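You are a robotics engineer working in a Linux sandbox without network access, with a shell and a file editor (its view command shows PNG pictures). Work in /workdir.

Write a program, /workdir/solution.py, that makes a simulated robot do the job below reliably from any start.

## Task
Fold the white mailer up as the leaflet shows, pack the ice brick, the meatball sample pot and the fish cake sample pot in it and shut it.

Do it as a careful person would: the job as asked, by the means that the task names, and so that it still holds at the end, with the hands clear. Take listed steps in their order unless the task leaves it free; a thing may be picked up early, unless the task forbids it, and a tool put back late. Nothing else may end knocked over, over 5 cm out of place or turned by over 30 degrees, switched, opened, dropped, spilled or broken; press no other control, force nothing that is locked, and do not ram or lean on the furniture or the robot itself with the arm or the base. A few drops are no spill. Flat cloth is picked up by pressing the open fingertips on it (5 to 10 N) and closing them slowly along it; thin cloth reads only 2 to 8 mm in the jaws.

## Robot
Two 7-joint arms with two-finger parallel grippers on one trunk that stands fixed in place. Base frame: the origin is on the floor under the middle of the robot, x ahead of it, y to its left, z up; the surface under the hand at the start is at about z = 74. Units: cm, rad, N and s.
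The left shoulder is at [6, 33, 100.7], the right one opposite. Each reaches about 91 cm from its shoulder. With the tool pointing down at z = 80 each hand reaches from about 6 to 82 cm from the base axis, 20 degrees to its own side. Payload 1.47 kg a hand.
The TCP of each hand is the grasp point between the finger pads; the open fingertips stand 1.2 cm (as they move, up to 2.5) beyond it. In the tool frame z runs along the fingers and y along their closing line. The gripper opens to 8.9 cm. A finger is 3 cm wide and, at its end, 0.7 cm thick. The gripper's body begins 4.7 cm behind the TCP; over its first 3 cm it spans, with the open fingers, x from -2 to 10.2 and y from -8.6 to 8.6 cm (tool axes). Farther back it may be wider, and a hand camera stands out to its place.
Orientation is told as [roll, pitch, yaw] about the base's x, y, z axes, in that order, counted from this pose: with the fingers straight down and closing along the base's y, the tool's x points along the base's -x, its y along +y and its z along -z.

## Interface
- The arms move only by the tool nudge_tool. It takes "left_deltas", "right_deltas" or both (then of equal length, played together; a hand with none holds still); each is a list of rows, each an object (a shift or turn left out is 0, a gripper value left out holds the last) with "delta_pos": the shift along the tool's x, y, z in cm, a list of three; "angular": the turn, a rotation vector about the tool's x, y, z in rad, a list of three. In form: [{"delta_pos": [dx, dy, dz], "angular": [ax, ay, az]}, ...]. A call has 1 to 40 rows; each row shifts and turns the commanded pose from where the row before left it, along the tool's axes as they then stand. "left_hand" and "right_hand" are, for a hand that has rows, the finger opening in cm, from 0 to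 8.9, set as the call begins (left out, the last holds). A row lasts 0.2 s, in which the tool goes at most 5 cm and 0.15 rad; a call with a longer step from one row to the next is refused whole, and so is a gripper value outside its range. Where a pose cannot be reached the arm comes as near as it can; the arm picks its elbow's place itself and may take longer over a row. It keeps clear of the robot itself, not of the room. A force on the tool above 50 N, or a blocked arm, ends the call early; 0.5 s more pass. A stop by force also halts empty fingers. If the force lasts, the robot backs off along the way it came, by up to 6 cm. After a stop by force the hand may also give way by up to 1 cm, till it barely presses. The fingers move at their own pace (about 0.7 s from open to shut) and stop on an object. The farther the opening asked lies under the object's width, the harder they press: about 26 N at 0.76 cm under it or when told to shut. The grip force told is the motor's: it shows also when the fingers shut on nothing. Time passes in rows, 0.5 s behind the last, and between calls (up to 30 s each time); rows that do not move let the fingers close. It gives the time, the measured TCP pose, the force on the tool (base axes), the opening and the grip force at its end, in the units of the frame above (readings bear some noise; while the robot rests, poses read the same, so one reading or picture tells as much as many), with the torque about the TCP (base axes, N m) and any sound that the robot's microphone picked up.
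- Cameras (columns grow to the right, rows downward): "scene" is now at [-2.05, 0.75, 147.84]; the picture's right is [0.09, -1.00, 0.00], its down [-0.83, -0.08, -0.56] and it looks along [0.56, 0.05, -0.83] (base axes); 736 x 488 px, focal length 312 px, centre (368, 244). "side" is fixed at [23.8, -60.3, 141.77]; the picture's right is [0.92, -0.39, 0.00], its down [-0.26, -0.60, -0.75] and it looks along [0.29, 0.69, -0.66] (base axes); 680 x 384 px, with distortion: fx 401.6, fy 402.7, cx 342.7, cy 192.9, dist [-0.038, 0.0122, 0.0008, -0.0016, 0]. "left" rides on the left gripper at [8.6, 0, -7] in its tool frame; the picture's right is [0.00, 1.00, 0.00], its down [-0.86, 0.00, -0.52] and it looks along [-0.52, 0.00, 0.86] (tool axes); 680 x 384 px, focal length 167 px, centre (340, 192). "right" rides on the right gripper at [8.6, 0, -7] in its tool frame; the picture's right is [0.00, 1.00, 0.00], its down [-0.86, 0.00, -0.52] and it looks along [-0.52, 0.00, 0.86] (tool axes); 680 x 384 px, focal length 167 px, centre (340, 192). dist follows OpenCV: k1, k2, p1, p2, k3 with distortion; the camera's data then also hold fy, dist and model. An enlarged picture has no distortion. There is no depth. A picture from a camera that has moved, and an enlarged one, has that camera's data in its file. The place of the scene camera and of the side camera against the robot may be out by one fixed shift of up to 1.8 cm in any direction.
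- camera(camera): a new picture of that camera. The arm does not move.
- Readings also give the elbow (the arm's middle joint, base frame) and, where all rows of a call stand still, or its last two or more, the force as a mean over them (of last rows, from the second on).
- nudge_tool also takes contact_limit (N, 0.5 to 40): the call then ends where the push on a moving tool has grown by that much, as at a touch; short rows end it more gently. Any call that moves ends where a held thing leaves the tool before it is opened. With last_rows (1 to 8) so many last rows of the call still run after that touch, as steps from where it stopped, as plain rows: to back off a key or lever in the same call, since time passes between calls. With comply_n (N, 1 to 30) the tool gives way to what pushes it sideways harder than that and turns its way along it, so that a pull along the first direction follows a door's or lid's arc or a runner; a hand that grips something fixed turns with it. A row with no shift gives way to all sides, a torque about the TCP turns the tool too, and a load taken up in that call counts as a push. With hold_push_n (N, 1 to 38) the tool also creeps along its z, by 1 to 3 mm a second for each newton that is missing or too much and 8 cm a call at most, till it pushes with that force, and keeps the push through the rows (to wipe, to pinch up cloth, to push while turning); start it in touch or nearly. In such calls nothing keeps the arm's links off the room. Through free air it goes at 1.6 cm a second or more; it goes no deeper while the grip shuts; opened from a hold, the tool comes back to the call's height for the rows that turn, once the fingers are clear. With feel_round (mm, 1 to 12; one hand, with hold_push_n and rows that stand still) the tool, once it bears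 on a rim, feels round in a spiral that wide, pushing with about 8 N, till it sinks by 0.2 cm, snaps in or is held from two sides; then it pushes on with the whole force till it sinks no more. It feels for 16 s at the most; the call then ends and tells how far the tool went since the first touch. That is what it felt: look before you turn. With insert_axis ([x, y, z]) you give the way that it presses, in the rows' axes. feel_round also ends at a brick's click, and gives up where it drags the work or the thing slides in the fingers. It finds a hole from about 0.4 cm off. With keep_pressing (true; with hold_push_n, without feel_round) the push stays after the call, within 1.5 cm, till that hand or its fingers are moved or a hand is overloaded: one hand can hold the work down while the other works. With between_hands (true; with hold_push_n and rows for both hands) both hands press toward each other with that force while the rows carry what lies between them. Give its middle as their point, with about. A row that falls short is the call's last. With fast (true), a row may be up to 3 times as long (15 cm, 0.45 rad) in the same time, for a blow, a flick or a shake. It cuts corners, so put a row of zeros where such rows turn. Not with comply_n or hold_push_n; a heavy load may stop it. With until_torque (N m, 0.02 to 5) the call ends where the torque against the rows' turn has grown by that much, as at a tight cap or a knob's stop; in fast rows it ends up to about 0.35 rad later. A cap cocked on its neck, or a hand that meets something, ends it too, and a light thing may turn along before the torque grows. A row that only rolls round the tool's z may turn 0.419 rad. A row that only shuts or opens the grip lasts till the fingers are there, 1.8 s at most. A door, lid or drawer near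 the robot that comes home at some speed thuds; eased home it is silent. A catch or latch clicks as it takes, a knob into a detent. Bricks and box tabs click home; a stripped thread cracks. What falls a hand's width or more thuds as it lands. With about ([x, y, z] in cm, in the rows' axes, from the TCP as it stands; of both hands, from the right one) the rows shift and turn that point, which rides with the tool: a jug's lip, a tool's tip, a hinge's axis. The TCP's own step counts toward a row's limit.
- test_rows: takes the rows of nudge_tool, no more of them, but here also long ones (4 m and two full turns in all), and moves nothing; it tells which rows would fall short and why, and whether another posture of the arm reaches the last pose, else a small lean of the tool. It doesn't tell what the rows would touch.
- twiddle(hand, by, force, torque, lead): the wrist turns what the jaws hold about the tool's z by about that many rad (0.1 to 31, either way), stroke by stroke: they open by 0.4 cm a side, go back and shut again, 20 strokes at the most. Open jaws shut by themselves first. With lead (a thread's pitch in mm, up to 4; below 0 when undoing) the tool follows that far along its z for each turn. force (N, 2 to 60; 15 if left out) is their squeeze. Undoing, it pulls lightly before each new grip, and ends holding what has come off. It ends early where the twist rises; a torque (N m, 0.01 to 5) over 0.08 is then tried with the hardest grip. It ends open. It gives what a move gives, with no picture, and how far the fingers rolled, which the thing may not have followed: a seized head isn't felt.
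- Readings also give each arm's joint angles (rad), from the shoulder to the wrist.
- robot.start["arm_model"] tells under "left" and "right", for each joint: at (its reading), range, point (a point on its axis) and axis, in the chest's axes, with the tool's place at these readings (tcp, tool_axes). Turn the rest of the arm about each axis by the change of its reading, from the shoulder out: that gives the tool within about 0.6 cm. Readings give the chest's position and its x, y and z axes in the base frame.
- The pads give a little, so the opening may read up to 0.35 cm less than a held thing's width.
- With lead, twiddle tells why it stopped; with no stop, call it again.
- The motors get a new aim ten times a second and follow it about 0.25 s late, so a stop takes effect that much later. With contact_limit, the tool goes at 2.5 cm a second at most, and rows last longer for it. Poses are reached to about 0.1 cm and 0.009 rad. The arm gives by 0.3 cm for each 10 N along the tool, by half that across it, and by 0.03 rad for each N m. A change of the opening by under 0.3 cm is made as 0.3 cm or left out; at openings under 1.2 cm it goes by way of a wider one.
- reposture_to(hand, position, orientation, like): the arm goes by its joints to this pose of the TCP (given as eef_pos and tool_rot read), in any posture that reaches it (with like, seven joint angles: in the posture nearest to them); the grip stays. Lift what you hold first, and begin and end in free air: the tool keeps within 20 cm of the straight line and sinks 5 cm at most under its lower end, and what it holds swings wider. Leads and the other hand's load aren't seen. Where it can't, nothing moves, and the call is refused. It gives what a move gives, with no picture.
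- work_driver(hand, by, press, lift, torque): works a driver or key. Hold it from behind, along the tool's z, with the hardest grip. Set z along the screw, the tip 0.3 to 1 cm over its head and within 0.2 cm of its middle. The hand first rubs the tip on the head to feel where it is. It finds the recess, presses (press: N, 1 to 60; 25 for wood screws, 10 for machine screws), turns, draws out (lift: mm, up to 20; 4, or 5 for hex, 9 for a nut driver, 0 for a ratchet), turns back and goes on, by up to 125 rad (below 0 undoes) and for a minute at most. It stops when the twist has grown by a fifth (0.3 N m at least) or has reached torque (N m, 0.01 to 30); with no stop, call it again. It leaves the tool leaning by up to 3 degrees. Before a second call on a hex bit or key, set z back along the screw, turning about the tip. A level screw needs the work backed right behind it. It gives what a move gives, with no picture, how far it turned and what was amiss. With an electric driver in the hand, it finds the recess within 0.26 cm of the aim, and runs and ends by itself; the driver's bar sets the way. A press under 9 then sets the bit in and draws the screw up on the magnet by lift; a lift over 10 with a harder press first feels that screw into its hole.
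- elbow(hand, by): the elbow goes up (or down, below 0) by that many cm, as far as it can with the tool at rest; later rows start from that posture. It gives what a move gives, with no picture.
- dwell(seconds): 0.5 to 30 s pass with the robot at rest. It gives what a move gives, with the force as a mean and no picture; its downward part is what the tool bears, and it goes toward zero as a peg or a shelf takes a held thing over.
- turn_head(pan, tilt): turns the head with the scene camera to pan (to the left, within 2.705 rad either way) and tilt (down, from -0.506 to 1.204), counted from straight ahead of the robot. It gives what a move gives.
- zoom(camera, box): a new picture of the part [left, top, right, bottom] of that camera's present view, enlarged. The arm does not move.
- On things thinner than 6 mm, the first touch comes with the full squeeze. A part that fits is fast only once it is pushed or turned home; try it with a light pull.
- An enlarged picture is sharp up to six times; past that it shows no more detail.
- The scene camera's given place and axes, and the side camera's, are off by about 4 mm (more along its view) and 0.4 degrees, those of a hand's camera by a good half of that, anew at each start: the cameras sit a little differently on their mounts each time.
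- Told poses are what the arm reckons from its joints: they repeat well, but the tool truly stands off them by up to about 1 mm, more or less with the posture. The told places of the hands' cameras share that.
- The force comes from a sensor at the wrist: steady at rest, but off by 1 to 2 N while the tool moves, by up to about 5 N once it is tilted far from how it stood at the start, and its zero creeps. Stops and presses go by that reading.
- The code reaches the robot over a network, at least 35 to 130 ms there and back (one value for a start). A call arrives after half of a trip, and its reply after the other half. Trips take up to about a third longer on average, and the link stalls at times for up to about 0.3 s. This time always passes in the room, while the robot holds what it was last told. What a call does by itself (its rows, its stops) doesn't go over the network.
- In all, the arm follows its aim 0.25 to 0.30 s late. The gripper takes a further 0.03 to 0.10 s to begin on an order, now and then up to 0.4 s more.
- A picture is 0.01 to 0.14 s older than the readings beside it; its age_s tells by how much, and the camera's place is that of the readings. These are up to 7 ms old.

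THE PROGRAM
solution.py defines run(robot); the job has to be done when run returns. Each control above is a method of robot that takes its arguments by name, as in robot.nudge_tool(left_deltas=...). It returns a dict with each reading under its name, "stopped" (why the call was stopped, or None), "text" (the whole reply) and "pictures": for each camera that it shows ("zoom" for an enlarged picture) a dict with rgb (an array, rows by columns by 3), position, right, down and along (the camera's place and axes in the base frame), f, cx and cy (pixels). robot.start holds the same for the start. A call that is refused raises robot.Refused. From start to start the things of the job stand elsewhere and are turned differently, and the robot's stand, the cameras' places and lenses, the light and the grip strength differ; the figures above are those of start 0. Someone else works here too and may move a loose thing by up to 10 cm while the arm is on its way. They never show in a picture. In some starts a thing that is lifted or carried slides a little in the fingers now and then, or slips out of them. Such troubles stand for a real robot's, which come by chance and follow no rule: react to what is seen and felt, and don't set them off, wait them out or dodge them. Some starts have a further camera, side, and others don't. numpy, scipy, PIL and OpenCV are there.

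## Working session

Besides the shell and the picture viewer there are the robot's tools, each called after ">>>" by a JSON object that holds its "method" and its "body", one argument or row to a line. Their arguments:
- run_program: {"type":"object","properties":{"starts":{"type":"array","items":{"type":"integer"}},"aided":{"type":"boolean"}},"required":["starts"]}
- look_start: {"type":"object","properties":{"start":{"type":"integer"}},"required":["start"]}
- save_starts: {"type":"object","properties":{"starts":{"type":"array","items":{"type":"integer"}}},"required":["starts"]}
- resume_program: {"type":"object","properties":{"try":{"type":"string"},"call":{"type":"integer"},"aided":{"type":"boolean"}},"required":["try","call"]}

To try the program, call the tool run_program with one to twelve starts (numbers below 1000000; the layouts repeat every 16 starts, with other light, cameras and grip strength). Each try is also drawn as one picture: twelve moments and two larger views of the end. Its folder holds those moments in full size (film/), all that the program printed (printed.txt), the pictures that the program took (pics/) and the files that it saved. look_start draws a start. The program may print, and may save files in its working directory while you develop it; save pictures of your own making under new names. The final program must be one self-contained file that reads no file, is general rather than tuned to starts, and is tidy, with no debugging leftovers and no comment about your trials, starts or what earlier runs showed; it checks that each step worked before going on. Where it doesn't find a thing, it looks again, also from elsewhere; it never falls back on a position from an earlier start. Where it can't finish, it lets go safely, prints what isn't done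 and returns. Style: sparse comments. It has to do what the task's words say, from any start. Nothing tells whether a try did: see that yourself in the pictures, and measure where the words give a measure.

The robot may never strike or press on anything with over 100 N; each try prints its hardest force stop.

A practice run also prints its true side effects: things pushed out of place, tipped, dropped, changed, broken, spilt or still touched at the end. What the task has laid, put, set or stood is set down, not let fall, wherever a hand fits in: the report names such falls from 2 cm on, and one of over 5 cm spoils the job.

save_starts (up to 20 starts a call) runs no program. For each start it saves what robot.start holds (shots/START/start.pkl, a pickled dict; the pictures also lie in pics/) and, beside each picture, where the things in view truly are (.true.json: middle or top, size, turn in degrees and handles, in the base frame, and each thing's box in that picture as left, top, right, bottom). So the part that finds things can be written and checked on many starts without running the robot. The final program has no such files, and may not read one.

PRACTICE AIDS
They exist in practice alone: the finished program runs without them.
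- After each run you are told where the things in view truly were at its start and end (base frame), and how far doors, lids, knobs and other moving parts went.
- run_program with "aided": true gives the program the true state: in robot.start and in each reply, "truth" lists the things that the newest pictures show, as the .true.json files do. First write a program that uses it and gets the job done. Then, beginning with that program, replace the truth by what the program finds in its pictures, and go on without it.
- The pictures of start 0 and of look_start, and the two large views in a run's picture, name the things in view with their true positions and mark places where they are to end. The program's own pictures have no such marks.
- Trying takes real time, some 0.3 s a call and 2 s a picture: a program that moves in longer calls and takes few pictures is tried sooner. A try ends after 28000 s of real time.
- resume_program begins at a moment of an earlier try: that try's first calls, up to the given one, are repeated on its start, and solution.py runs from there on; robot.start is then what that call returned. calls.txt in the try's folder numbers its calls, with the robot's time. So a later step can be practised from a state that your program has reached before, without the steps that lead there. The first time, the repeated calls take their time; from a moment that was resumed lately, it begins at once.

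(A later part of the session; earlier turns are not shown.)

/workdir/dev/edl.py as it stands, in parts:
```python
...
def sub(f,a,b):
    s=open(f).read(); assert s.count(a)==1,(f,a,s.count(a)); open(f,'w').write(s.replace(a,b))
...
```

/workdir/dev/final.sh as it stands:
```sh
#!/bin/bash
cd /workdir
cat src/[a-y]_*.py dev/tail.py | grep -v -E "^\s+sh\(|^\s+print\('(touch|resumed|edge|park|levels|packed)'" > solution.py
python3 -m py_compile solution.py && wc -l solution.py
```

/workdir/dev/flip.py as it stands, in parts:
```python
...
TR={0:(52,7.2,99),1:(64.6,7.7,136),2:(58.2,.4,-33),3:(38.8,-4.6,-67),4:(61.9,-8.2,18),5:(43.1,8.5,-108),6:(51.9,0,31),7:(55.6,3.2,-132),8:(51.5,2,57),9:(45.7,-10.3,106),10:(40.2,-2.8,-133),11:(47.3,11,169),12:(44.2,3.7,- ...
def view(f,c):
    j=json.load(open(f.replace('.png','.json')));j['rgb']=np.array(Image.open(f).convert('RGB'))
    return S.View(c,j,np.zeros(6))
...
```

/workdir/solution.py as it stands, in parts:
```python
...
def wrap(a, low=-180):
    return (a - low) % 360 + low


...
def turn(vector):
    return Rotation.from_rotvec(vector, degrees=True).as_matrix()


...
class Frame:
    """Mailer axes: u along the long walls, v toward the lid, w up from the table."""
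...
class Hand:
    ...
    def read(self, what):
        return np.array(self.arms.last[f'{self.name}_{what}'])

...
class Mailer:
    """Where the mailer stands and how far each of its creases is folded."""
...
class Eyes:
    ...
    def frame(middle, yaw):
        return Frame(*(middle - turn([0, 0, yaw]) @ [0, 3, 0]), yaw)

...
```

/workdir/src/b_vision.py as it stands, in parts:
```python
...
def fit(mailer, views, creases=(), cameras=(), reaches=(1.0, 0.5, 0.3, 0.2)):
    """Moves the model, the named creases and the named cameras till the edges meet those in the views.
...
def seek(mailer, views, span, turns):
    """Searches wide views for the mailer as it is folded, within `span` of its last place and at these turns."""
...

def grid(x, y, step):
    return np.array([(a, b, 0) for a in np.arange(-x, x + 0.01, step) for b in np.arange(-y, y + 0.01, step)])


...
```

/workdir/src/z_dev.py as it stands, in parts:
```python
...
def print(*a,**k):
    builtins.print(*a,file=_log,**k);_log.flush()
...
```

```bash
cd /workdir && cat src/f_job.py src/b_zeyes.py
```

```text
class Job:
    def __init__(self, robot):
        self.arms = Arms(robot)
        self.eyes = Eyes(self.arms)
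        self.mailer = Mailer(Frame(52, 0, self.arms.table, 0))
        self.places = {}
        self.locked = 0
        self.tipped = set()

    @property
    def box(self):
        return self.mailer.frame

    @property
    def angles(self):
        return self.mailer.angles

    def look(self, creases=None, *hands):
        self.eyes.track(self.mailer, creases or {}, ['scene'] + [hand.name for hand in hands])

    def all_views(self):
        return [self.eyes.whole(camera) for camera in ('scene', 'left', 'right')]

    def go_home(self):
        for hand in self.arms.hands:
            hand.home()

    def survey(self):
        self.go_home()
        views = self.all_views()
        seek(self.mailer, views[:1], 28, np.arange(0, 360, 5))
        fit(self.mailer, views[:1], cameras=['scene'], reaches=(1, 0.6, 0.4))
        near = [self.eyes.round(self.mailer, view.camera, 4) for view in views]
        if fit(self.mailer, near, cameras=self.eyes.errors, reaches=(2.5, 2.5, 1.5, 1, 0.5, 0.3)) < 0.4:
            raise Trouble('the blank is not to be seen')
        self.top, self.edge = table_top(self.mailer, views[0])
        self.flat_goal = Frame(np.clip(44, self.edge + 10, self.edge + 18), 0, self.arms.table, 0 if cos(self.box.yaw) > 0 else 180)
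        self.work_goal = Frame(np.clip(46, self.edge + 10, self.edge + 22), 0, self.arms.table, 90)
        for thing in THINGS:
            self.find(thing, views)
        print('edge', self.edge)

    def find(self, thing, views):
        """Looks for a thing on the table: in these views, then with the hands at other places."""
        middle = np.array([self.edge + 24, 0, self.arms.table])
        for x, y in ((-20, 20), (-5, 25), (-12, 45), (None, None)):
            seen = self.eyes.spot(thing, views, middle, (25, 55))
            if seen:
                self.places[thing] = seen
                return
            if x is None:
                raise Trouble(f'the {thing.name} is not to be seen')
            self.arms.move({hand: [hand.pose(middle + [x, y * hand.side, 28], AHEAD)] for hand in self.arms.hands}, settle=2)
            views = self.all_views()

    def is_clear(self, points, room):
        """Whether a thing may wait at these points: out of the way of the blank and the hands, and in reach."""
        clear = np.linalg.norm(np.abs(points[:, :2]) - self.arms.left.shoulder[:2], axis=1) < 60
        for goal in (self.flat_goal, self.work_goal):
            clear &= (np.abs(points[:, 0] - goal.origin[0]) > 10 + room) | (np.abs(points[:, 1]) > 36 + room)
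        for frame in slide_path(self.box, self.flat_goal):
            for *_, outline in PANELS.values():
                clear &= ~within(outline, frame.local(points)[:, :2], room)
        return clear

    def free_spot(self, thing):
        centre = self.places[thing][0]
        spots = self.top[self.is_clear(self.top, 7) & (self.top[:, 1] * centre[1] > 0)]
        if not len(spots):
            raise Trouble(f'there is no free spot for the {thing.name}')
        crowd = np.array([len(near) for near in spatial.cKDTree(self.top).query_ball_point(spots, 5)])
        cost = np.linalg.norm(spots - centre, axis=1) + 5 * (crowd.max() - crowd)
        for other, (place, _) in self.places.items():
            cost += 500 * (np.linalg.norm(spots - place, axis=1) < 11) * (other is not thing)
        return np.r_[spots[cost.argmin(), :2], self.arms.table]

    def best_grasp(self, hand, thing, wanted_lean):
        """The facing, lean and opening that keep the gripper farthest from the mailer and the other things."""
        centre, axis = self.places[thing]
        obstacles = np.vstack([self.mailer.surface()] + [solid(other) @ turn([0, 0, heading(way)]).T + place
                                                         for other, (place, way) in self.places.items() if other is not thing])
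        obstacles = spatial.cKDTree(obstacles[obstacles[:, 2] > self.arms.table + 0.6])
        ways = (axis, -axis) if thing is BRICK else [turn([0, 0, angle]) @ AHEAD for angle in range(-135, 136, 15)]

        def merit(grasp):
            way, lean, width = grasp
            pose = grasp_pose(hand, thing, centre, way, lean)
            room = obstacles.query(np.vstack([gripper_points(shifted(pose, UP * up), width) for up in (0, 3, 6)]))[0].min()
            strain = max(hand.stretch(shifted(pose, UP * 9)) - 61, 0)
            return min(room, 0.9) + min(room, 3) / 5 + 0.1 * way[0] + 0.2 * width + 0.3 * (lean == wanted_lean) - strain / 3

        return max(((way, lean, thing.width + gap) for way in ways for lean in (0, 22) for gap in (1.3, 2.6)), key=merit)

    def pick_up(self, thing, wanted_lean):
        """Takes a thing where it is seen from close by. Returns the hand and its lean."""
        for _ in range(6):
            if self.is_near(thing):
                self.draw_clear(thing)
            centre = self.places[thing][0]
            hand = self.arms.on(centre[1])
            camera, lean, width = self.best_grasp(hand, thing, wanted_lean)
            above = shifted(grasp_pose(hand, thing, centre, camera, lean), UP * 9)
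            hand.go(above, width=width, settle=2)
            seen = self.eyes.spot(thing, [self.eyes.whole(hand.name)], np.r_[centre[:2], self.arms.table], 15)
            if seen:
                self.places[thing] = seen
            if seen and np.linalg.norm(seen[0] - centre) < 1.5:
                grasp = grasp_pose(hand, thing, seen[0], seen[1] * np.sign(seen[1] @ camera) if thing is BRICK else camera, lean)
                hand.go(shifted(grasp, UP * 5), step=2.5)
                if hand.go(grasp, step=0.5, contact_limit=6):
                    hand.grip(thing.width - 0.8, 5)
                    if abs(hand.width - thing.width) < 0.5:
                        return hand, lean
                    hand.grip(width)
                hand.go(above)
            elif not seen:
                hand.go(shifted(above, UP * 15))
                self.find(thing, self.all_views())
        raise Trouble(f'the {thing.name} could not be taken')

    def draw_clear(self, thing):
        """Slides a thing away that lies too near the mailer for the gripper."""
        u, v = self.in_box(thing)
        if self.is_packed(thing):
            self.inspect(self.arms.on(u))
            raise Trouble(f'the {thing.name} has fallen into the mailer')
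        end = np.array([20 * np.sign(u), min(v, -2)])
        slide_thing(self.arms.on(u), self.box, np.array([u, v]), end)
        self.places[thing] = self.box(*end), self.places[thing][1]

    def clearing(self, *points):
        """The height at which a thing is carried between these points: low, but over what stands there."""
        line = np.linspace(*points, 30)[:, :2]
        standing = np.vstack([self.mailer.surface()] + [place + UP * 2.2 for place, _ in self.places.values()])
        near = spatial.cKDTree(line).query(standing[:, :2])[0] < 7
        return min(standing[near, 2].max(initial=0) - self.arms.table + 1, 6.6)

    def carry(self, thing, lean, deliver):
        """Takes a thing and has it delivered; if it slips out on the way, finds it and takes it again."""
        for _ in range(6):
            hand, held_at = self.take_again(thing) if self.is_packed(thing) else self.pick_up(thing, lean or 0)
            try:
                if lean in (None, held_at):
                    return deliver(hand, thing, held_at)
                self.park(hand, thing, held_at)
            except Slipped:
                print(f'The {thing.name} slipped out of the fingers.')
                self.places[thing] = np.r_[hand.goal[:2], self.arms.table], self.places[thing][1]
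                hand.by(UP * 8)
                if self.is_near(thing):
                    self.inspect(hand)
                if thing in self.tipped:
                    return
            except Trouble:
                if hand.read('grasp_force') > 5 and abs(hand.width - thing.width) < 0.5:
                    self.park(hand, thing, held_at)
                raise
        raise Trouble(f'the {thing.name} keeps slipping')

    def park(self, hand, thing, lean):
        spot = self.free_spot(thing)
        print('park', thing.name, spot)
        pose, height = grasp_pose(hand, thing, spot, AHEAD, lean), self.clearing(hand.goal[:3], spot)
        hand.go(shifted(hand.goal, UP * height), shifted(pose, UP * height), shifted(pose, UP * 1.5), step=3, carrying=True)
        set_down(hand, thing, pose)
        self.places[thing] = spot, AHEAD
        hand.by(UP * 7)

    def make_room(self):
        for thing in THINGS:
            if not self.is_clear(self.places[thing][0][None], 5)[0]:
                self.carry(thing, None, self.park)
        self.go_home()

    def stands_at(self, goal, distance, angle):
        return np.linalg.norm(self.box.origin - goal.origin) < distance and abs(wrap(self.box.yaw - goal.yaw)) < angle

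    def place_blank(self):
        level = None
        for _ in range(9):
            self.look()
            if not self.stands_at(self.flat_goal, 3 if level else 2, 8 if level else 6):
                self.mailer.frame, level = drag_blank(self.arms, self.box, self.flat_goal), None
                self.go_home()
            elif level:
                self.arms.table = self.box.origin[2] = level - CARD
                return self.eyes.calibrate(self.mailer)
            else:
                level = feel_level(self.arms, self.box)
        raise Trouble('the blank could not be slid into place')

    def look_from_behind(self):
        hand = self.arms.on(self.box.v[1])
        hand.go(hand.pose(self.box(0, 11, 25), self.box.v), settle=2)
        self.look({'back': (0, 105), 'lid': (0, 0), 'tuck': (0, 0)}, hand)

    def stand_back_wall(self):
        overfold = 157
        self.look({'back': (0, 105)})
        for _ in range(5):
            if self.angles['back'] < 40:
                raise_back_wall(self.arms, self.box)
                self.look({'back': (0, 105), 'lid': (0, 0), 'tuck': (0, 0)})
                continue
            overfold_back_wall(self.arms, self.box, overfold)
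            self.look_from_behind()
            if self.angles['back'] > 83:
                return
            overfold += 3
        if self.angles['back'] < 75:
            raise Trouble('the back wall does not stand')

    def stand_front_wall(self):
        overfold = 136
        for _ in range(4):
            self.look({'front': (0, 100)})
            if self.angles['front'] > 62:
                return
            overfold += 5 * (self.angles['front'] > 30)
            self.look_from_behind()
            fold_front_wall(self.arms, self.box, self.angles['back'], overfold)
            self.go_home()
        raise Trouble('the front wall does not stand')

    def turn_to_work(self):
        for _ in range(4):
            self.look({'back': (60, 105), 'front': (50, 100)})
            if self.stands_at(self.work_goal, 3, 8):
                return
            carry_by_front(self.arms.on(-self.box.v[1]), self.box, self.work_goal)
            self.mailer.frame = Frame(*self.work_goal.origin[:2], self.arms.table, self.work_goal.yaw)
        raise Trouble('the mailer could not be turned')

    def review(self, creases=None):
        """Looks at the mailer with both hands standing by."""
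        self.arms.move({hand: [beside(hand, self.box)] for hand in self.arms.hands}, settle=1)
        walls = {} if self.walled else {'back': (60, 105), 'front': (50, 100)}
        self.look({**walls, **(creases or {})}, *self.arms.hands)

    def hold_front(self, holder, hand):
        pinch_front(holder, self.box)
        self.angles['front'] = 90
        self.look({'back': (60, 105)}, hand)

    def overfold(self, creases, fold, aim, wanted, hand):
        """Folds each crease to `aim`, and farther as long as it springs back to less than `wanted`."""
        aims = {crease: aim for crease in creases if self.angles[crease] < wanted}
        for _ in range(3):
            if not aims:
                return
            for crease, angle in aims.items():
                fold(crease, angle)
                self.angles[crease] = wanted + 4
            stand_by(hand, self.box)
            self.look(dict.fromkeys(creases, (-15, 110)), hand)
            aims = {crease: min(angle + np.clip(wanted + 4 - self.angles[crease], 0, 8) * 1.6, aim + 14)
                    for crease, angle in aims.items() if self.angles[crease] < wanted}
        if any(self.angles[crease] < wanted - 10 for crease in aims):
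            raise Trouble('a flap does not stay folded')

    def fold_ears(self, hand, holder):
        def fold(crease, angle):
            wall = crease[0].split()[0]
            fold_ear(hand, self.box, 1 if wall == 'back' else -1, self.angles[wall], angle)

        ears = [('back ear', hand.side), ('front ear', hand.side)]
        self.review(dict.fromkeys(ears, (-15, 110)))
        self.hold_front(holder, hand)
        self.overfold(ears, fold, 156, 85, hand)
        release_front(holder, self.box)

    def roll_and_lock(self, hand):
        s = hand.side
        if self.angles['outer', s] < 25:
            raise_side(hand, self.arms.on(-s), self.box, 9.47 if self.locked else 20.4)
            self.look({('outer', s): (0, 70), 'back': (60, 105)}, hand)
            if self.angles['outer', s] < 25:
                return
        if not self.locked:
            erect_back(hand, self.box)
            self.look({'back': (60, 105)}, hand)
        for _ in range(3):
            (roll_side if self.angles['inner', s] + self.angles['top', s] < 50 else gather_side)(hand, self.box)
            clicked = lock_side(hand, self.box)
            self.angles.update(dict.fromkeys([('outer', s), ('top', s), ('inner', s)], 90 if clicked else 55))
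            if clicked:
                break
        stand_by(hand, self.box)

    def fold_side(self, hand, holder):
        """A side wall springs back unless its tab is in the slot."""
        s = hand.side
        for _ in range(5):
            self.review({('outer', s): (0, 90), ('inner', s): (0, 100)})
            if self.angles['outer', s] > 80:
                self.angles.update(dict.fromkeys(['front', *[(name, s) for name in ('outer', 'top', 'inner', 'back ear', 'front ear')]], 90))
                self.locked += 1
                return
            self.hold_front(holder, hand)
            self.roll_and_lock(hand)
            release_front(holder, self.box)
        raise Trouble('the side wall does not lock')

    @property
    def walled(self):
        return self.locked == 2

    def in_box(self, thing):
        return self.box.local(self.places[thing][0])[:2]

    def is_packed(self, thing):
        return self.walled and np.all(np.abs(self.in_box(thing)) < (8, 4.5))

    def is_near(self, thing):
        return self.walled and np.all(np.abs(self.in_box(thing)) < (17.5, 9))

    def inspect(self, hand):
        """Looks into the mailer from above and notes what lies in it."""
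        box = self.box
        before, above = (hand.pose(box(hand.side * 3, v, 23), -box.v) for v in (-3, 4))
        hand.go(before, above, settle=2)
        self.look({}, hand)
        box = self.box
        view = self.eyes.close(hand.name, box.origin + grid(7, 10, 1))
        self.tipped = set()
        for thing in THINGS:
            seen = self.eyes.spot(thing, [view], box(0, 0, CARD), (5, 8.5))
            if seen:
                self.places[thing] = seen
            elif self.is_near(thing):
                patch = patch_in(box, thing, view)
                self.places[thing] = box(hand.side * 19, -2) if patch is None else patch, AHEAD
                if patch is not None:
                    self.tipped.add(thing)
        hand.go(before)

    def arrange(self, thing, place, tolerance):
        """Slides a thing in the mailer till it is seen at `place`."""
        for _ in range(4):
            if not self.is_packed(thing) or thing in self.tipped or np.abs(self.in_box(thing) - place).max() < tolerance:
                return
            hand = self.arms.on(place[0])
            self.make_way(hand)
            slide_thing(hand, self.box, self.in_box(thing), place)
            self.inspect(hand)

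    def make_way(self, hand):
        stand_by(self.arms.on(-hand.side), self.box)

    def take_again(self, thing):
        """Takes a thing that has fallen into the mailer, to set it down properly."""
        lowered, _, lean, _ = BERTHS[thing]
        self.arrange(thing, np.array(lowered), 0.7)
        hand = self.arms.on(lowered[0])
        self.make_way(hand)
        grasp = grasp_pose(hand, thing, self.places[thing][0], -self.box.v, lean)
        hand.go(shifted(grasp, UP * 18 - self.box.v * 2), shifted(grasp, UP * 7 - self.box.v), shifted(grasp, UP * 3), width=thing.width + 1)
        hand.go(grasp, step=0.5, contact_limit=6)
        hand.grip(thing.width - 0.8, 5)
        if abs(hand.width - thing.width) > 0.5:
            hand.grip(thing.width + 0.7)
            raise Trouble(f'the {thing.name} could not be taken')
        return hand, lean

    def stow(self, hand, thing, lean):
        box, (lowered, final) = self.box, BERTHS[thing][:2]

        def over(place, height):
            return grasp_pose(hand, thing, box(*place, CARD + height), -box.v, lean)

        if self.is_packed(thing):
            hand.by(UP * 1.8, step=1, settle=2, carrying=True)
        else:
            s, height = hand.side, self.clearing(self.places[thing][0], box(hand.side * 18, -2))
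            v = min(lowered[1] + 0.4, -0.7)
            hand.go(shifted(hand.goal, UP * height), over((s * 18, -2), height), over((s * 14.5, -1.5), 6.3), over((s * 5, v), 6.3),
                    over((s * 4, v), 3.5), over(lowered, 2.5), step=3.3, carrying=True)
        hand.go(over(lowered, 0.6), step=1.5, carrying=True)
        set_down(hand, thing, over(final, 0))
        self.places[thing] = box(*final), AHEAD
        hand.go(over((final[0], -1.5), 9))
        self.inspect(hand)

    def pack(self, thing):
        for _ in range(3):
            self.review()
            if thing not in self.tipped:
                self.carry(thing, BERTHS[thing][2], self.stow)
            self.arrange(thing, np.array(BERTHS[thing][1]), 0.7)
            print('packed', self.in_box(thing))
            if self.is_packed(thing):
                return
        raise Trouble(f'the {thing.name} is not in the mailer')

    def fold_lid_flaps(self):
        left, right = self.arms.hands
        self.review({'lid': (-9, 30), 'tuck': (0, 100), ('wing', 1): (0, 110), ('wing', -1): (0, 110)})
        begun = self.angles['wing', -1] > 20
        if not begun:
            pinch_level(right, self.box, self.box(-6.2, 5.15, 11.5), 0)
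            self.look({'lid': (0, 0)}, left)
            self.overfold(['tuck'], lambda _, angle: fold_tuck(left, self.box, angle), 130, 70, left)
            self.overfold([('wing', 1)], lambda _, angle: fold_wing(left, self.box, angle), 152, 85, left)
        pinch_tuck(left, self.box)
        if not begun:
            release_level(right, self.box)
        self.overfold([('wing', -1)], lambda _, angle: fold_wing(right, self.box, angle), 152, 85, right)
        release_tuck(left, self.box)

    def shut(self):
        left, right = self.arms.hands
        for _ in range(3):
            self.review({'lid': (-9, 66), 'tuck': (45, 100)})
            if self.angles['lid'] > 85:
                return self.go_home()
            hold_side(right, self.box)
            self.look({'lid': (-9, 66)}, left)
            shut_lid(left, right, self.box, self.angles['lid'])
            self.angles.update(lid=91, tuck=88)
        raise Trouble('the lid does not stay shut')

    def withdraw(self):
        for action in (Hand.back_off, Hand.home):
            for hand in self.arms.hands:
                with contextlib.suppress(Trouble):
                    action(hand)

    def steps(self):
        left, right = self.arms.hands
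        return [('find the things', self.survey),
                ('make room', self.make_room),
                ('lay the blank out', self.place_blank),
                ('fold the back wall', self.stand_back_wall),
                ('fold the front wall', self.stand_front_wall),
                ('turn the mailer', self.turn_to_work),
                ('fold the left ears', partial(self.fold_ears, left, right)),
                ('fold the right ears', partial(self.fold_ears, right, left)),
                ('lock the right wall', partial(self.fold_side, right, left)),
                ('lock the left wall', partial(self.fold_side, left, right)),
                *[(f'pack the {thing.name}', partial(self.pack, thing)) for thing in THINGS],
                ("fold the lid's flaps", self.fold_lid_flaps),
                ('shut the lid', self.shut)]

    def attempt(self, name, step):
        """Each step begins with a look at how things stand, so it can be taken up again after a trouble."""
        for _ in range(4):
            try:
                step()
                return True
            except (Trouble, ValueError) as trouble:
                print(f'Trying to {name}: {trouble}.')
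                self.withdraw()
        return False


def solid(thing):
    """Points round the coloured part of a thing that stands on the origin with its length along x."""
    corner, rings = (0.6, {0.6: 0.6, 1.4: 0.6, 1.85: 0.4, 2: 0}) if thing is BRICK else (2.3, {1.6: 2.2, 2.15: 2.2})
    ways = np.array([(cos(a), sin(a)) for a in np.arange(7.5, 360, 15)])
    core = np.sign(ways) * (np.array([thing.length, thing.width]) / 2 - corner)
    return np.array([(*point, z) for z, radius in rings.items() for point in core + ways * radius])


def patches(view, hues, gap):
    """Outlines of the patches of these hues, with lettering up to `gap` pixels wide filled in."""
    hue, saturation, value = np.moveaxis(cv2.cvtColor(cv2.blur(view.rgb, (2, 2)).astype(np.float32) / 255, cv2.COLOR_RGB2HSV), -1, 0)
    for least, size in ((0.45, 3), (0.33, int(gap) | 1), (0.45, int(gap) | 1)):
        mask = ((hue > hues[0]) & (hue < hues[1]) & (saturation > least) & (value > 0.12)).astype(np.uint8)
        yield from cv2.findContours(cv2.morphologyEx(mask, cv2.MORPH_CLOSE, np.ones((size, size))), cv2.RETR_EXTERNAL, cv2.CHAIN_APPROX_SIMPLE)[0]


def sightings(thing, view, near, span):
    """Patches of the thing's colour and shape round `near`: how well each fits, where it stands, and its long axis."""
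    ways = np.array([(cos(a), sin(a)) for a in range(0, 360, 10)]).T
    shape, level, found = solid(thing), near[2], []
    for contour in patches(view, thing.hues, 1.4 * view.f / np.linalg.norm(near - view.position)):
        hull = cv2.convexHull(contour)[:, 0] - 0.5
        flat = view.on_level(hull, level + thing.height)[:, :2].astype(np.float32)
        if len(hull) < 5 or not 0.3 < cv2.contourArea(flat) / (thing.width * thing.length) < 2.5:
            continue
        centre, _, angle = cv2.minAreaRect(flat)
        if np.any(np.abs(centre - near[:2]) > span):
            continue
        scale = view.scale(np.array([*centre, level]))

        def misses(x):
            pixels = view.project(shape @ turn([0, 0, x[2]]).T + [*x[:2], level])
            return ((pixels @ ways).max(0) - (hull @ ways).max(0) - 0.5) / scale

        best = min((optimize.least_squares(misses, [*centre, yaw], loss='cauchy', f_scale=0.15, x_scale=[1, 1, 15])
                    for yaw in ((angle, angle + 90) if thing is BRICK else (0,))), key=lambda result: result.cost)
        found.append((np.abs(best.fun).mean(), np.array([*best.x[:2], level]), turn([0, 0, wrap(2 * best.x[2]) / 2]) @ AHEAD))
    return [entry for entry in found if entry[0] < 0.4]


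def patch_in(box, thing, view):
    """Where the thing's colour shows in the mailer; or None. Thin strips at the rim are the card's brown cut edge."""
    for contour in patches(view, thing.hues, 0.5 * view.scale(box.origin)):
        flat, at_rim = (box.local(view.on_level(contour[:, 0], box.origin[2] + w))[:, :2].astype(np.float32) for w in (2.5, 5.4))
        if cv2.contourArea(flat) > max(1.5, 0.45 * np.ptp(flat, axis=0).max()) and np.all(np.abs(at_rim.mean(0)) < (8, 4.3)):
            return box(*np.clip(flat.mean(0), (-7.5, -4), (7.5, 4)), CARD)


def table_top(mailer, view):
    """The points of a 1 cm grid that lie on the bare table round the blank, and the x of its near edge."""
    points = grid(50, 70, 1).reshape(101, 141, 3) + [60, 0, mailer.frame.origin[2]]
    local, pixels = mailer.frame.local(points)[..., :2], view.project(points)
    blank = np.any([within(outline, local, 1) for *_, outline in PANELS.values()], 0)
    ring = ndimage.binary_dilation(blank, iterations=4) & ~blank & view.shows(pixels)
    colour = np.log(cv2.remap(cv2.blur(view.rgb, (3, 3)), pixels.astype(np.float32), None, cv2.INTER_LINEAR) + 5.)
    colour -= np.median(colour[ring], 0)
    light = colour.mean(-1)
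    alike = view.shows(pixels) & (np.ptp(colour, axis=-1) < 0.22) & (light > -0.7) & (light < 0.45)
    labels, _ = ndimage.label(ndimage.binary_opening(alike & (ndimage.morphological_gradient(light, 2) < 0.2), iterations=2))
    top = (labels > 0) & (np.bincount(labels[ring], minlength=labels.max() + 1) > 0.08 * ring.sum())[labels]
    starts = np.bincount(top.argmax(0)[top.any(0)], minlength=3)
    return points[top & ~blank], points[np.convolve(starts, (1, 2, 1), 'same').argmax(), 0, 0] - 1


class Eyes:
    def __init__(self, arms):
        self.arms = arms
        self.errors = {camera: np.zeros(6) for camera in ('scene', 'left', 'right')}
        self.mounts = {}

    def carrier(self, camera):
        if camera == 'scene':
            return np.zeros(3), np.eye(3)
        pose = getattr(self.arms, camera).measured()
        return tcp(pose), axes(pose)

    def whole(self, camera):
        view = View(camera, self.arms.call('camera', camera=camera)['pictures'][camera], self.errors[camera])
        place, rot = self.carrier(camera)
        self.mounts[camera] = view, (view.told[0] - place) @ rot, view.told[1] @ rot
        return view

    def close(self, camera, points):
        """An enlarged picture that holds these points."""
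        view, offset, way = self.mounts[camera]
        place, rot = self.carrier(camera)
        view = copy.copy(view)
        view.told = place + rot @ offset, way @ rot.T
        pixels = view.project(points)
        low, high = np.clip(pixels.min(0), 0, view.size - 60), np.clip(pixels.max(0), 0, view.size)
        box = [int(n) for n in (*low, *np.maximum(high, low + 60))]
        return View(camera, self.arms.call('zoom', camera=camera, box=box)['pictures']['zoom'], self.errors[camera])

    def round(self, mailer, camera, margin=3):
        return self.close(camera, (mailer.corners()[:, None] + grid(margin, margin, 2 * margin)).reshape(-1, 3))

    def track(self, mailer, creases, cameras):
        """Measures the mailer's place, and each of `creases` within its range of angles."""
        leaning = ['back'] if mailer.angles['back'] > 40 else []
        best, quality = None, 0.25
        for span, turns in ((0, 0), (13.5, 40), (18, 180)):
            trial = Mailer(mailer.frame, mailer.angles)
            if span:
                seek(trial, [self.whole(camera) for camera in cameras], span, np.arange(-turns, turns + 1, 5))
            views = [self.round(trial, camera) for camera in cameras]
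            fit(trial, views, leaning, reaches=(1.2, 0.6))
            for name, (low, high) in creases.items():
                scan(trial, views, name, np.arange(low, high + 1, 1.5 if name == 'back' else 3))
            share = fit(trial, views, list(dict.fromkeys([*creases, *leaning])), reaches=(0.8, 0.5, 0.3, 0.2))
            if share > quality + 0.05:
                best, quality = trial, share
            if quality > (0.4 if span else 0.48):
                break
        if not best:
            raise Trouble('the mailer is not to be seen')
        vars(mailer).update(vars(best))

    def calibrate(self, mailer):
        """Views of the flat blank from opposite sides tell how each camera sits on its mount."""
        for _ in range(3):
            self.track(mailer, {}, ['scene'])
            before, views = mailer.corners(), []
            for hand in self.arms.hands:
                for camera in (AHEAD, np.cross(UP, AHEAD) * hand.side, -AHEAD):
                    hand.go(hand.pose(mailer.frame(0, 4, 22) + [0, 4 * hand.side, 0], camera), width=8.9)
                    self.arms.dwell(0.5)
                    views.append(self.round(mailer, hand.name, 1.5))
                hand.home()
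            views.append(self.round(mailer, 'scene'))
            if fit(mailer, views[-1:]) > 0.5 and np.abs(mailer.corners() - before).max() < 0.2:
                fit(mailer, views, cameras=self.errors, reaches=(1, 0.6, 0.4, 0.3, 0.2))
                return
        raise Trouble('the blank does not lie still')

    def spot(self, thing, views, near, span):
        """Where the thing stands, at the level of `near` and within `span` of it in x and y, and its long axis; or None."""
        found = [entry for view in views for entry in sightings(thing, view, near, span)]
        return min(found, key=lambda entry: entry[0])[1:] if found else None
```

```bash
cd /workdir && cat src/b_model.py && cat dev/edl.py && ls shots | tr '\n' ' ' && ls shots/0 shots/0/pics 2>/dev/null; nproc
```

```text
def mirrored(half):
    return half + [(-u, v) for u, v in reversed(half)]


def blank_panels():
    """Each panel of the flat blank: its parent, the way it points, its crease's distance and its outline."""
    panels = {
        'floor': (None, (0, 0), 0, mirrored([(9.33, -5.15), (9.33, 5.15)])),
        'front': ('floor', (0, -1), 5.15, mirrored([(1.1, -10.44), (9.1, -10.44), (9.1, -5.15)])),
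        'back': ('floor', (0, 1), 5.15, mirrored([(9.1, 5.15), (9.1, 10.45)])),
        'lid': ('back', (0, 1), 10.45, mirrored([(8.3, 10.45), (8.3, 20.41)])),
        'tuck': ('lid', (0, 1), 20.41, mirrored([(7.75, 20.41), (7.75, 22.7), (7.57, 23.6), (7.08, 24.35), (6.33, 24.85), (5.45, 25.02)]))}
    ear = [(9, 5.45), (13.4, 5.45), (13.8, 5.85), (13.8, 8.68), (11.3, 10.1), (9, 10.22)]
    sided = {
        'front ear': ('front', 9, [(u, -v) for u, v in ear]),
        'back ear': ('back', 9, ear),
        'wing': ('lid', 8.17, [(8.17, 10.65), (9.2, 10.95), (10.4, 11.8), (11.5, 13.1), (12.6, 14.9), (12.6, 18.15), (8.17, 19.65)]),
        'outer': ('floor', 9.33, [(9.33, -5.27), (14.64, -5.27), (14.64, 5.27), (9.33, 5.27)]),
        'top': ('outer', 14.64, [(14.64, -4.87), (15.32, -4.85), (15.32, 4.85), (14.64, 4.87)]),
        'inner': ('top', 15.32, [(15.32, -4.85), (20.47, -4.58), (20.47, 4.58), (15.32, 4.85)])}
    for s in (1, -1):
        for name, (parent, crease, outline) in sided.items():
            panels[name, s] = (parent if parent in panels else (parent, s), (s, 0), crease, [(s * u, v) for u, v in outline])
    return panels


PANELS = blank_panels()


class Mailer:
    """Where the mailer stands and how far each of its creases is folded."""

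    def __init__(self, frame, angles=None):
        self.frame = frame
        self.angles = dict(angles or dict.fromkeys(PANELS, 0.))

    def placements(self):
        """For each panel, the turn and shift that take its flat (u, v, 0) to its mid-plane in the base frame."""
        placed = {None: (self.frame.axes, self.frame(0, 0, CARD / 2))}
        for name, (parent, way, crease, _) in PANELS.items():
            rot, shift = placed[parent]
            fold = turn(np.array([way[1], -way[0], 0.]) * self.angles[name])
            pivot = np.array([*way, 0.]) * crease
            placed[name] = rot @ fold, shift + rot @ (pivot - fold @ pivot)
        del placed[None]
        return placed

    def corners(self):
        return np.vstack([np.array(PANELS[name][3]) @ rot[:, :2].T + shift for name, (rot, shift) in self.placements().items()])

    def surface(self):
        flat = grid(21, 25.2, 0.7)
        return np.vstack([flat[within(PANELS[name][3], flat[:, :2], 0.3)] @ rot.T + shift for name, (rot, shift) in self.placements().items()])


class Thing:
    def __init__(self, name, hues, width, length, height):
        self.name, self.hues, self.width, self.length, self.height = name, hues, width, length, height


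BRICK = Thing('ice brick', (195, 235), 5.2, 7.5, 2.0)
MEATBALL = Thing('meatball sample pot', (140, 190), 4.6, 4.6, 2.2)
FISH_CAKE = Thing('fish cake sample pot', (8, 45), 4.6, 4.6, 2.2)
THINGS = (BRICK, MEATBALL, FISH_CAKE)
import re
def sub(f,a,b):
    s=open(f).read(); assert s.count(a)==1,(f,a,s.count(a)); open(f,'w').write(s.replace(a,b))
def between(f,a,b,new):
    s=open(f).read(); i=s.index(a); j=s.index(b,i+1) if b else len(s); open(f,'w').write(s[:i]+new+s[j:])
0 1 10 11 12 13 14 15 2 3 4 5 6 7 8 9 shots/0:
pics
start.pkl

shots/0/pics:
000_left.json
000_left.png
000_left.true.json
000_right.json
000_right.png
000_right.true.json
000_scene.json
000_scene.png
000_scene.true.json
000_side.json
000_side.png
000_side.true.json
2
```

```bash
cd /workdir && cat src/a_motion.py && cat dev/tail.py
```

```text
"""Folds a roll-end mailer, packs it and shuts it. Units: cm, N, degrees unless named otherwise."""
import contextlib
import copy
import re
from functools import partial

import numpy as np
import cv2
from scipy import ndimage, optimize, spatial
from scipy.spatial.transform import Rotation

UP = np.array([0., 0., 1.])
AHEAD = np.array([1., 0., 0.])
DOWN = np.diag([-1., 1., -1.])
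STIFFNESS = 22.  # of the arm, N/cm
TIP = 2.43      # shut fingertips beyond the TCP
CARD = 0.28


class Trouble(Exception):
    pass


class Slipped(Trouble):
    pass


def sin(a):
    return np.sin(np.radians(a))


def cos(a):
    return np.cos(np.radians(a))


def wrap(a, low=-180):
    return (a - low) % 360 + low


def heading(d):
    return np.degrees(np.arctan2(d[1], d[0]))


def unit(v):
    return np.asarray(v, float) / np.linalg.norm(v)


def turn(vector):
    return Rotation.from_rotvec(vector, degrees=True).as_matrix()


def reach(width):
    """How far the fingertips stand beyond the TCP at this opening."""
    return np.sqrt(5.5 ** 2 - (width / 2 - 0.9) ** 2) - 2.99


# A pose is [x, y, z of the shut fingertips, yaw, lean about x, lean about y].
def axes(pose):
    return turn([pose[4], pose[5], 0]) @ turn([0, 0, pose[3]]) @ DOWN


def as_pose(point, rot, at, near_yaw):
    axis = np.cross(rot[:, 2], UP)
    lean = axis / max(np.linalg.norm(axis), 1e-9) * np.degrees(np.arccos(np.clip(-rot[2, 2], -1, 1)))
    yaw = wrap(heading(-(turn(-lean) @ rot)[:, 0]), near_yaw - 180)
    return np.r_[point - rot @ np.subtract(at, (0, 0, TIP)), yaw, lean[:2]]


def tcp(pose):
    return pose[:3] - TIP * axes(pose)[:, 2]


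def shifted(pose, by):
    return pose + np.r_[by, 0, 0, 0]


class Frame:
    """Mailer axes: u along the long walls, v toward the lid, w up from the table."""

    def __init__(self, x, y, z, yaw):
        self.origin = np.array([x, y, z], float)
        self.yaw = yaw
        self.axes = turn([0, 0, yaw])
        self.u, self.v = self.axes[:, 0], self.axes[:, 1]

    def __call__(self, u, v, w=0.):
        return self.origin + self.axes @ [u, v, w]

    def local(self, point):
        return (np.asarray(point) - self.origin) @ self.axes


class Hand:
    def __init__(self, arms, name, side):
        self.arms, self.name, self.side = arms, name, side
        self.shoulder = np.array([6, 33 * side, 100.7])
        self.goal = self.rest = np.array([0, 0, 0, 150. * side, 0, 0])
        self.zero = np.zeros(3)

    def read(self, what):
        return np.array(self.arms.last[f'{self.name}_{what}'])

    @property
    def load(self):
        return self.read('contact_force') - self.zero

    def tare(self):
        self.zero = self.read('contact_force')

    @property
    def width(self):
        return float(self.read('width'))

    def measured(self):
        rot = Rotation.from_euler('xyz', self.read('tool_rot')).as_matrix() @ DOWN
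        return as_pose(self.read('eef_pos'), rot, (0, 0, 0), self.goal[3])

    def pose(self, point, camera, lean=(0, 0, 0), at=(0, 0, TIP), roll=0):
        """The pose that puts the tool's point `at` on `point`, with the hand camera on the side
        `camera`, the wrist leaning toward `lean` by that vector's length, and a roll about the tool's x."""
        yaw = self.side * wrap(self.side * (heading(camera) - 180), -30)
        rot = axes(np.r_[0, 0, 0, yaw, np.cross(UP, lean)[:2]]) @ turn([roll, 0, 0])
        return as_pose(point, rot, at, yaw)

    def stretch(self, pose):
        """How far the wrist is from the shoulder in this pose; the straight arm spans 65 cm."""
        along = axes(pose)[:, 2]
        arm = tcp(pose) - 24.7 * along - self.shoulder
        return np.hypot(arm @ along, np.linalg.norm(np.cross(arm, along)) - 7.6)

    def press(self, way, newtons, travel):
        """Creeps along `way` till it pushes with that force. Returns False if nothing is met."""
        gone, tries = 0., 0
        while gone < travel:
            missing = newtons + self.load @ way
            if abs(missing) < 0.6 + 0.08 * newtons or tries == 4:
                return True
            touching = missing < newtons - 1.2
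            step = np.clip(missing / STIFFNESS, -0.5, 0.6) * (0.7 if tries else 1) + 0.1 * (not touching)
            self.by(way * step, step=0.3, settle=2)
            gone, tries = gone + step, tries + touching
        return False

    def go(self, *poses, **options):
        return self.arms.move({self: poses}, **options)

    def by(self, *shifts, **options):
        return self.go(*[shifted(self.goal, s) for s in np.cumsum(shifts, axis=0)], **options)

    def home(self):
        """Goes by the joints to an upright posture beside the work, with the wrist in mid range."""
        self.goal = np.array([38, 38 * self.side, self.arms.table + 28, 150 * self.side, 0, 0], float)
        self.arms.call('reposture_to', hand=self.name, position=tcp(self.goal).tolist(),
                       orientation=[0, 0, float(np.radians(self.goal[3]))], like=[-0.15, -0.35, 0, 2.1, 0, 1.4, -0.6])

    def back_off(self):
        """Lets go of any card, draws back along the fingers and rises."""
        self.goal = self.measured()
        if self.goal[2] < self.arms.table + 22:
            if 0.15 < self.width < 1.2:
                self.grip(2)
            self.by(axes(self.goal)[:, 2] * -7, step=1.5)
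            self.by(UP * max(self.arms.table + 22 - self.goal[2], 0), step=3)

    def grip(self, width, rows=4):
        return self.go(self.goal, width=width, settle=rows - 1)


class Arms:
    def __init__(self, robot):
        self.robot = robot
        self.last = dict(robot.start)
        self.table = 74.
        self.clicks = 0
        self.left, self.right = Hand(self, 'left', 1), Hand(self, 'right', -1)
        self.hands = (self.left, self.right)
        for hand in self.hands:
            hand.goal = hand.measured()

    def on(self, side):
        return self.left if side > 0 else self.right

    def note(self, reply):
        self.last.update(reply)
        self.clicks += bool(re.search(r'heard.*click', reply['text']))
        return reply

    def call(self, control, **arguments):
        try:
            return self.note(getattr(self.robot, control)(**arguments))
        except self.robot.Refused as refusal:
            raise Trouble(f'{control} was refused: {refusal}')

    def dwell(self, seconds):
        self.call('dwell', seconds=seconds)

    def move(self, paths, step=4.5, width=None, settle=0, carrying=False, **options):
        """Plays the hands' paths together, in rows of at most `step`. Returns False at a touch that was watched for."""
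        poses = interpolate(paths, step, settle)
        while len(next(iter(poses.values()))):
            call = {f'{hand.name}_deltas': rows([hand.goal] + path[:40]) for hand, path in poses.items()}
            if width is not None:
                call.update({f'{hand.name}_hand': float(width) for hand in paths})
                width = None
            reply = self.call('nudge_tool', **call, **options)
            why = reply['stopped'] or next((line for line in reply['text'].split('\n') if 'as far as' in line), None)
            if not why:
                for hand, path in poses.items():
                    hand.goal = hand.measured() if 'hold_push_n' in options else path[:40][-1]
                poses = {hand: path[40:] for hand, path in poses.items()}
                continue
            goals = {hand: hand.goal for hand in self.hands}
            for hand in self.hands:
                hand.goal = hand.measured()
            if 'contact_limit' in options and 'left the tool' not in why and 'as far as' not in why:
                print('touch', why[:90])
                return False
            if 'left the tool' not in why:
                raise Trouble(f'a move ended early: {why}')
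            if carrying:
                raise Slipped(why)
            print('resumed', why[:40])
            # Card that was touched by both fingers counts as held: go on from where the call ended.
            done = max(int(re.search(r'row (\d+)', why).group(1)) - 1, 0)
            poses = interpolate({hand: poses[hand][done:] if hand in poses else [goals[hand]] for hand in self.hands}, 4.5, 0)
        return True


def interpolate(paths, step, settle):
    poses = {hand: [hand.goal] for hand in paths}
    for i in range(max(map(len, paths.values()))):
        legs = {hand: (poses[hand][-1], path[min(i, len(path) - 1)]) for hand, path in paths.items()}
        count = 1
        for a, b in legs.values():
            swing = np.linalg.norm(b[4:] - a[4:])
            count = max(count, (np.linalg.norm(b[:3] - a[:3]) + 0.043 * swing) / step,
                        (abs(b[3] - a[3]) + swing) / min(8.3, 2 + 4 * step))
        count = int(np.ceil(count - 1e-6))
        for hand, (a, b) in legs.items():
            poses[hand] += [a + (b - a) * k / count for k in range(1, count + 1)]
    return {hand: path[1:] + path[-1:] * settle for hand, path in poses.items()}


def rows(poses):
    return [{'delta_pos': ((tcp(b) - tcp(a)) @ axes(a)).tolist(),
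             'angular': Rotation.from_matrix(axes(a).T @ axes(b)).as_rotvec().tolist()}
            for a, b in zip(poses, poses[1:])]


def run(robot):
    job = Job(robot)
    steps = job.steps()
    for done, (name, step) in enumerate(steps):
        if not job.attempt(name, step):
            print('Not done:', ', '.join(name for name, _ in steps[done:]) + '.')
            return
    for thing in job.tipped:
        print(f'The {thing.name} is in the mailer but does not stand upright.')
    print('The mailer is folded, packed and shut.')
```

```bash
cd /workdir && cat > /tmp/e1.py <<'EOF'
exec(open('/workdir/dev/edl.py').read())
sub('src/b_vision.py', '''def grid(x, y, step):''', '''def find_blank(view, level):
    """Finds the flat blank and the camera's error. The blank looks much the same turned half round, so both ways are fitted."""
    found, trials = Mailer(Frame(52, 0, level, 0)), []
    seek(found, [view], 28, np.arange(0, 360, 5))
    for half in (0, 180):
        trial = Mailer(Frame(*found.frame.origin, found.frame.yaw + half))
        view.error[:] = 0
        fit(trial, [view], reaches=(1.5, 1, 0.6, 0.4))
        share = fit(trial, [view], cameras=[view.camera], reaches=(1.5, 1, 0.6, 0.4))
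        trials.append((share, trial, view.error.copy()))
    _, found, view.error[:] = max(trials, key=lambda entry: entry[0])
    return found


def grid(x, y, step):''')
EOF
python3 /tmp/e1.py && dev/final.sh && cat > dev/flip2.py <<'EOF'
import sys,json,glob,re,numpy as np,time
sys.path.insert(0,'/workdir');sys.path.insert(0,'/workdir/dev')
import solution as S
from flip import TR,view
from multiprocessing import Pool
AMP=float(sys.argv[1]);N=int(sys.argv[2])
def one(d):
    n=int(d.split('start')[1]);x,y,yaw=TR[n%16]
    f=sorted(f for f in glob.glob(d+'/pics/*_scene.png') if '000_' not in f)
    if not f: return ''
    out=f'{d[5:]} {f[0][-13:-10]}'
    rng=np.random.default_rng(n)
    for k in range(N):
        v=view(f[0],'scene')
        if k or AMP<0:
            e=rng.normal(size=3);e*=abs(AMP)/np.linalg.norm(e)
            v.told=v.told[0]+e,S.turn(rng.normal(size=3)*0.2)@v.told[1]
        m=S.find_blank(v,74)
        s=np.sum([m.support[p] for p in('lid','tuck',('wing',1),('wing',-1))],0);t=np.sum(list(m.support.values()),0)
        err=S.wrap(m.frame.yaw-yaw)
        out+=f' | {"BAD" if abs(err)>5 else ""} e{err:.0f} d{np.linalg.norm(m.frame.origin[:2]-[x,y]):.1f} {t[0]/t[1]:.2f} lid {s[0]}/{s[1]}'
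    return out
if __name__=='__main__':
    ds=sorted(glob.glob('runs/07[56]_*')+glob.glob('runs/08[0146-9]_*'))
    with Pool(2) as p:
        for o in p.map(one,ds): print(o)
EOF
time OMP_NUM_THREADS=1 python3 dev/flip2.py 1.2 3
```

```text
1650 solution.py
075_start1 004 |  e0 d0.6 0.76 lid 73/76 |  e1 d0.9 0.76 lid 73/76 |  e1 d0.7 0.76 lid 73/76
075_start10 004 |  e-0 d1.0 0.76 lid 74/76 |  e-0 d0.2 0.77 lid 74/76 |  e-0 d1.9 0.76 lid 74/76
075_start13 004 |  e0 d0.9 0.73 lid 67/76 |  e1 d1.5 0.73 lid 67/76 |  e0 d2.0 0.73 lid 67/76
075_start3 004 |  e0 d1.1 0.77 lid 72/76 |  e0 d0.5 0.77 lid 72/76 |  e0 d2.3 0.77 lid 72/76
075_start4 004 |  e-0 d1.1 0.74 lid 71/76 |  e-1 d1.4 0.74 lid 71/76 |  e-0 d1.7 0.74 lid 71/76
075_start9 004 |  e-0 d0.8 0.72 lid 70/76 |  e-0 d0.5 0.73 lid 70/76 |  e-0 d1.7 0.74 lid 71/76
076_start16 004 |  e-0 d1.8 0.74 lid 69/76 |  e-0 d2.7 0.74 lid 69/76 |  e-1 d1.3 0.74 lid 69/76
076_start18 004 |  e-0 d0.9 0.72 lid 68/76 |  e-0 d0.9 0.72 lid 68/76 |  e-0 d1.5 0.72 lid 68/76
076_start21 004 |  e0 d0.6 0.76 lid 69/76 |  e0 d0.0 0.76 lid 69/76 |  e1 d1.7 0.76 lid 69/76
076_start22 004 |  e1 d1.0 0.74 lid 71/76 |  e1 d1.9 0.74 lid 71/76 |  e1 d1.0 0.73 lid 70/76
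076_start24 004 |  e0 d0.9 0.74 lid 67/76 |  e0 d0.4 0.74 lid 67/76 |  e1 d1.4 0.74 lid 67/76
076_start27 004 |  e0 d1.3 0.74 lid 73/76 |  e0 d0.9 0.74 lid 73/76 |  e-0 d0.6 0.75 lid 73/76
076_start28 004 |  e1 d0.7 0.76 lid 72/76 |  e1 d1.2 0.76 lid 72/76 |  e1 d0.6 0.76 lid 72/76
076_start31 004 |  e-1 d1.2 0.75 lid 71/76 |  e-1 d2.0 0.75 lid 71/76 |  e-0 d1.2 0.75 lid 71/76
080_start100 004 |  e-0 d0.6 0.74 lid 71/76 |  e0 d1.4 0.75 lid 71/76 |  e0 d0.6 0.75 lid 71/76
080_start101 004 |  e0 d1.7 0.78 lid 71/76 |  e0 d1.4 0.78 lid 71/76 |  e0 d2.0 0.78 lid 71/76
080_start102 004 |  e0 d0.4 0.76 lid 71/76 |  e1 d1.0 0.76 lid 71/76 |  e0 d0.5 0.76 lid 71/76
080_start103 004 |  e-0 d1.9 0.73 lid 64/76 |  e-0 d1.8 0.73 lid 64/76 |  e-1 d1.1 0.73 lid 64/76
080_start104 004 |  e0 d0.7 0.75 lid 73/76 |  e0 d0.8 0.75 lid 73/76 |  e0 d1.5 0.75 lid 73/76
080_start105 004 |  e-0 d0.4 0.73 lid 73/76 |  e-0 d1.1 0.73 lid 73/76 |  e-1 d0.8 0.73 lid 73/76
080_start106 004 |  e-0 d1.1 0.78 lid 74/76 |  e-1 d2.1 0.78 lid 74/76 |  e-1 d2.3 0.78 lid 74/76
080_start107 004 |  e0 d0.4 0.74 lid 73/76 |  e0 d1.3 0.74 lid 73/76 |  e1 d1.6 0.73 lid 72/76
081_start108 004 |  e0 d0.3 0.74 lid 70/76 |  e1 d1.3 0.74 lid 70/76 |  e0 d1.0 0.73 lid 69/76
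081_start109 004 |  e0 d1.8 0.74 lid 69/76 |  e1 d2.2 0.74 lid 69/76 |  e0 d1.5 0.74 lid 69/76
081_start110 004 |  e-0 d1.8 0.76 lid 70/76 |  e-1 d1.8 0.76 lid 70/76 |  e-0 d1.2 0.76 lid 70/76
081_start111 004 |  e-0 d1.2 0.72 lid 68/76 |  e-0 d1.3 0.73 lid 68/76 |  e-1 d1.7 0.73 lid 68/76
081_start112 004 |  e-0 d1.6 0.77 lid 73/76 |  e-0 d1.8 0.76 lid 73/76 |  e-1 d2.4 0.77 lid 73/76
081_start113 004 |  e0 d1.3 0.73 lid 70/76 |  e1 d1.7 0.73 lid 69/76 |  e-0 d2.2 0.73 lid 70/76
081_start114 004 |  e-0 d1.0 0.73 lid 68/76 |  e-0 d1.8 0.74 lid 69/76 |  e-0 d1.9 0.74 lid 69/76
081_start115 004 |  e0 d1.6 0.75 lid 68/76 |  e0 d2.0 0.75 lid 68/76 |  e0 d1.8 0.75 lid 68/76
081_start122 004 |  e-0 d1.0 0.74 lid 68/76 |  e-0 d2.2 0.74 lid 68/76 |  e-0 d1.4 0.74 lid 68/76
084_start2000 004 |  e-1 d1.3 0.74 lid 69/76 |  e-1 d0.6 0.74 lid 69/76 |  e-0 d1.3 0.74 lid 69/76
084_start2001 004 |  e0 d0.9 0.74 lid 67/76 |  e0 d0.9 0.74 lid 67/76 |  e1 d0.7 0.74 lid 67/76
084_start2002 004 |  e-1 d1.1 0.76 lid 69/76 |  e-0 d1.6 0.76 lid 69/76 |  e-1 d2.2 0.75 lid 69/76
084_start2003 004 |  e0 d1.3 0.75 lid 69/76 |  e0 d2.0 0.75 lid 69/76 |  e0 d0.1 0.75 lid 69/76
084_start2004 004 |  e-0 d1.1 0.76 lid 73/76 |  e-0 d0.9 0.76 lid 73/76 |  e0 d0.4 0.76 lid 73/76
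084_start2005 004 |  e1 d1.4 0.77 lid 72/76 |  e1 d0.6 0.77 lid 72/76 |  e0 d2.0 0.78 lid 72/76
084_start2006 004 |  e0 d1.1 0.75 lid 71/76 |  e0 d1.2 0.75 lid 71/76 |  e0 d0.9 0.75 lid 71/76
084_start2007 004 |  e0 d0.9 0.76 lid 65/76 |  e0 d1.1 0.76 lid 65/76 |  e0 d0.4 0.76 lid 65/76
084_start2008 004 |  e1 d1.4 0.76 lid 71/76 |  e1 d1.6 0.76 lid 71/76 |  e1 d0.2 0.75 lid 70/76
084_start2009 004 |  e-0 d1.7 0.74 lid 71/76 |  e-0 d2.2 0.74 lid 70/76 |  e-0 d1.6 0.74 lid 71/76
084_start2010 004 |  e-0 d1.3 0.78 lid 73/76 |  e1 d1.4 0.78 lid 73/76 |  e0 d2.6 0.78 lid 73/76
084_start2011 004 |  e1 d0.6 0.74 lid 73/76 |  e1 d1.3 0.74 lid 73/76 |  e1 d1.8 0.74 lid 73/76
real	5m2.096s
user	8m9.093s
sys	0m32.437s
```

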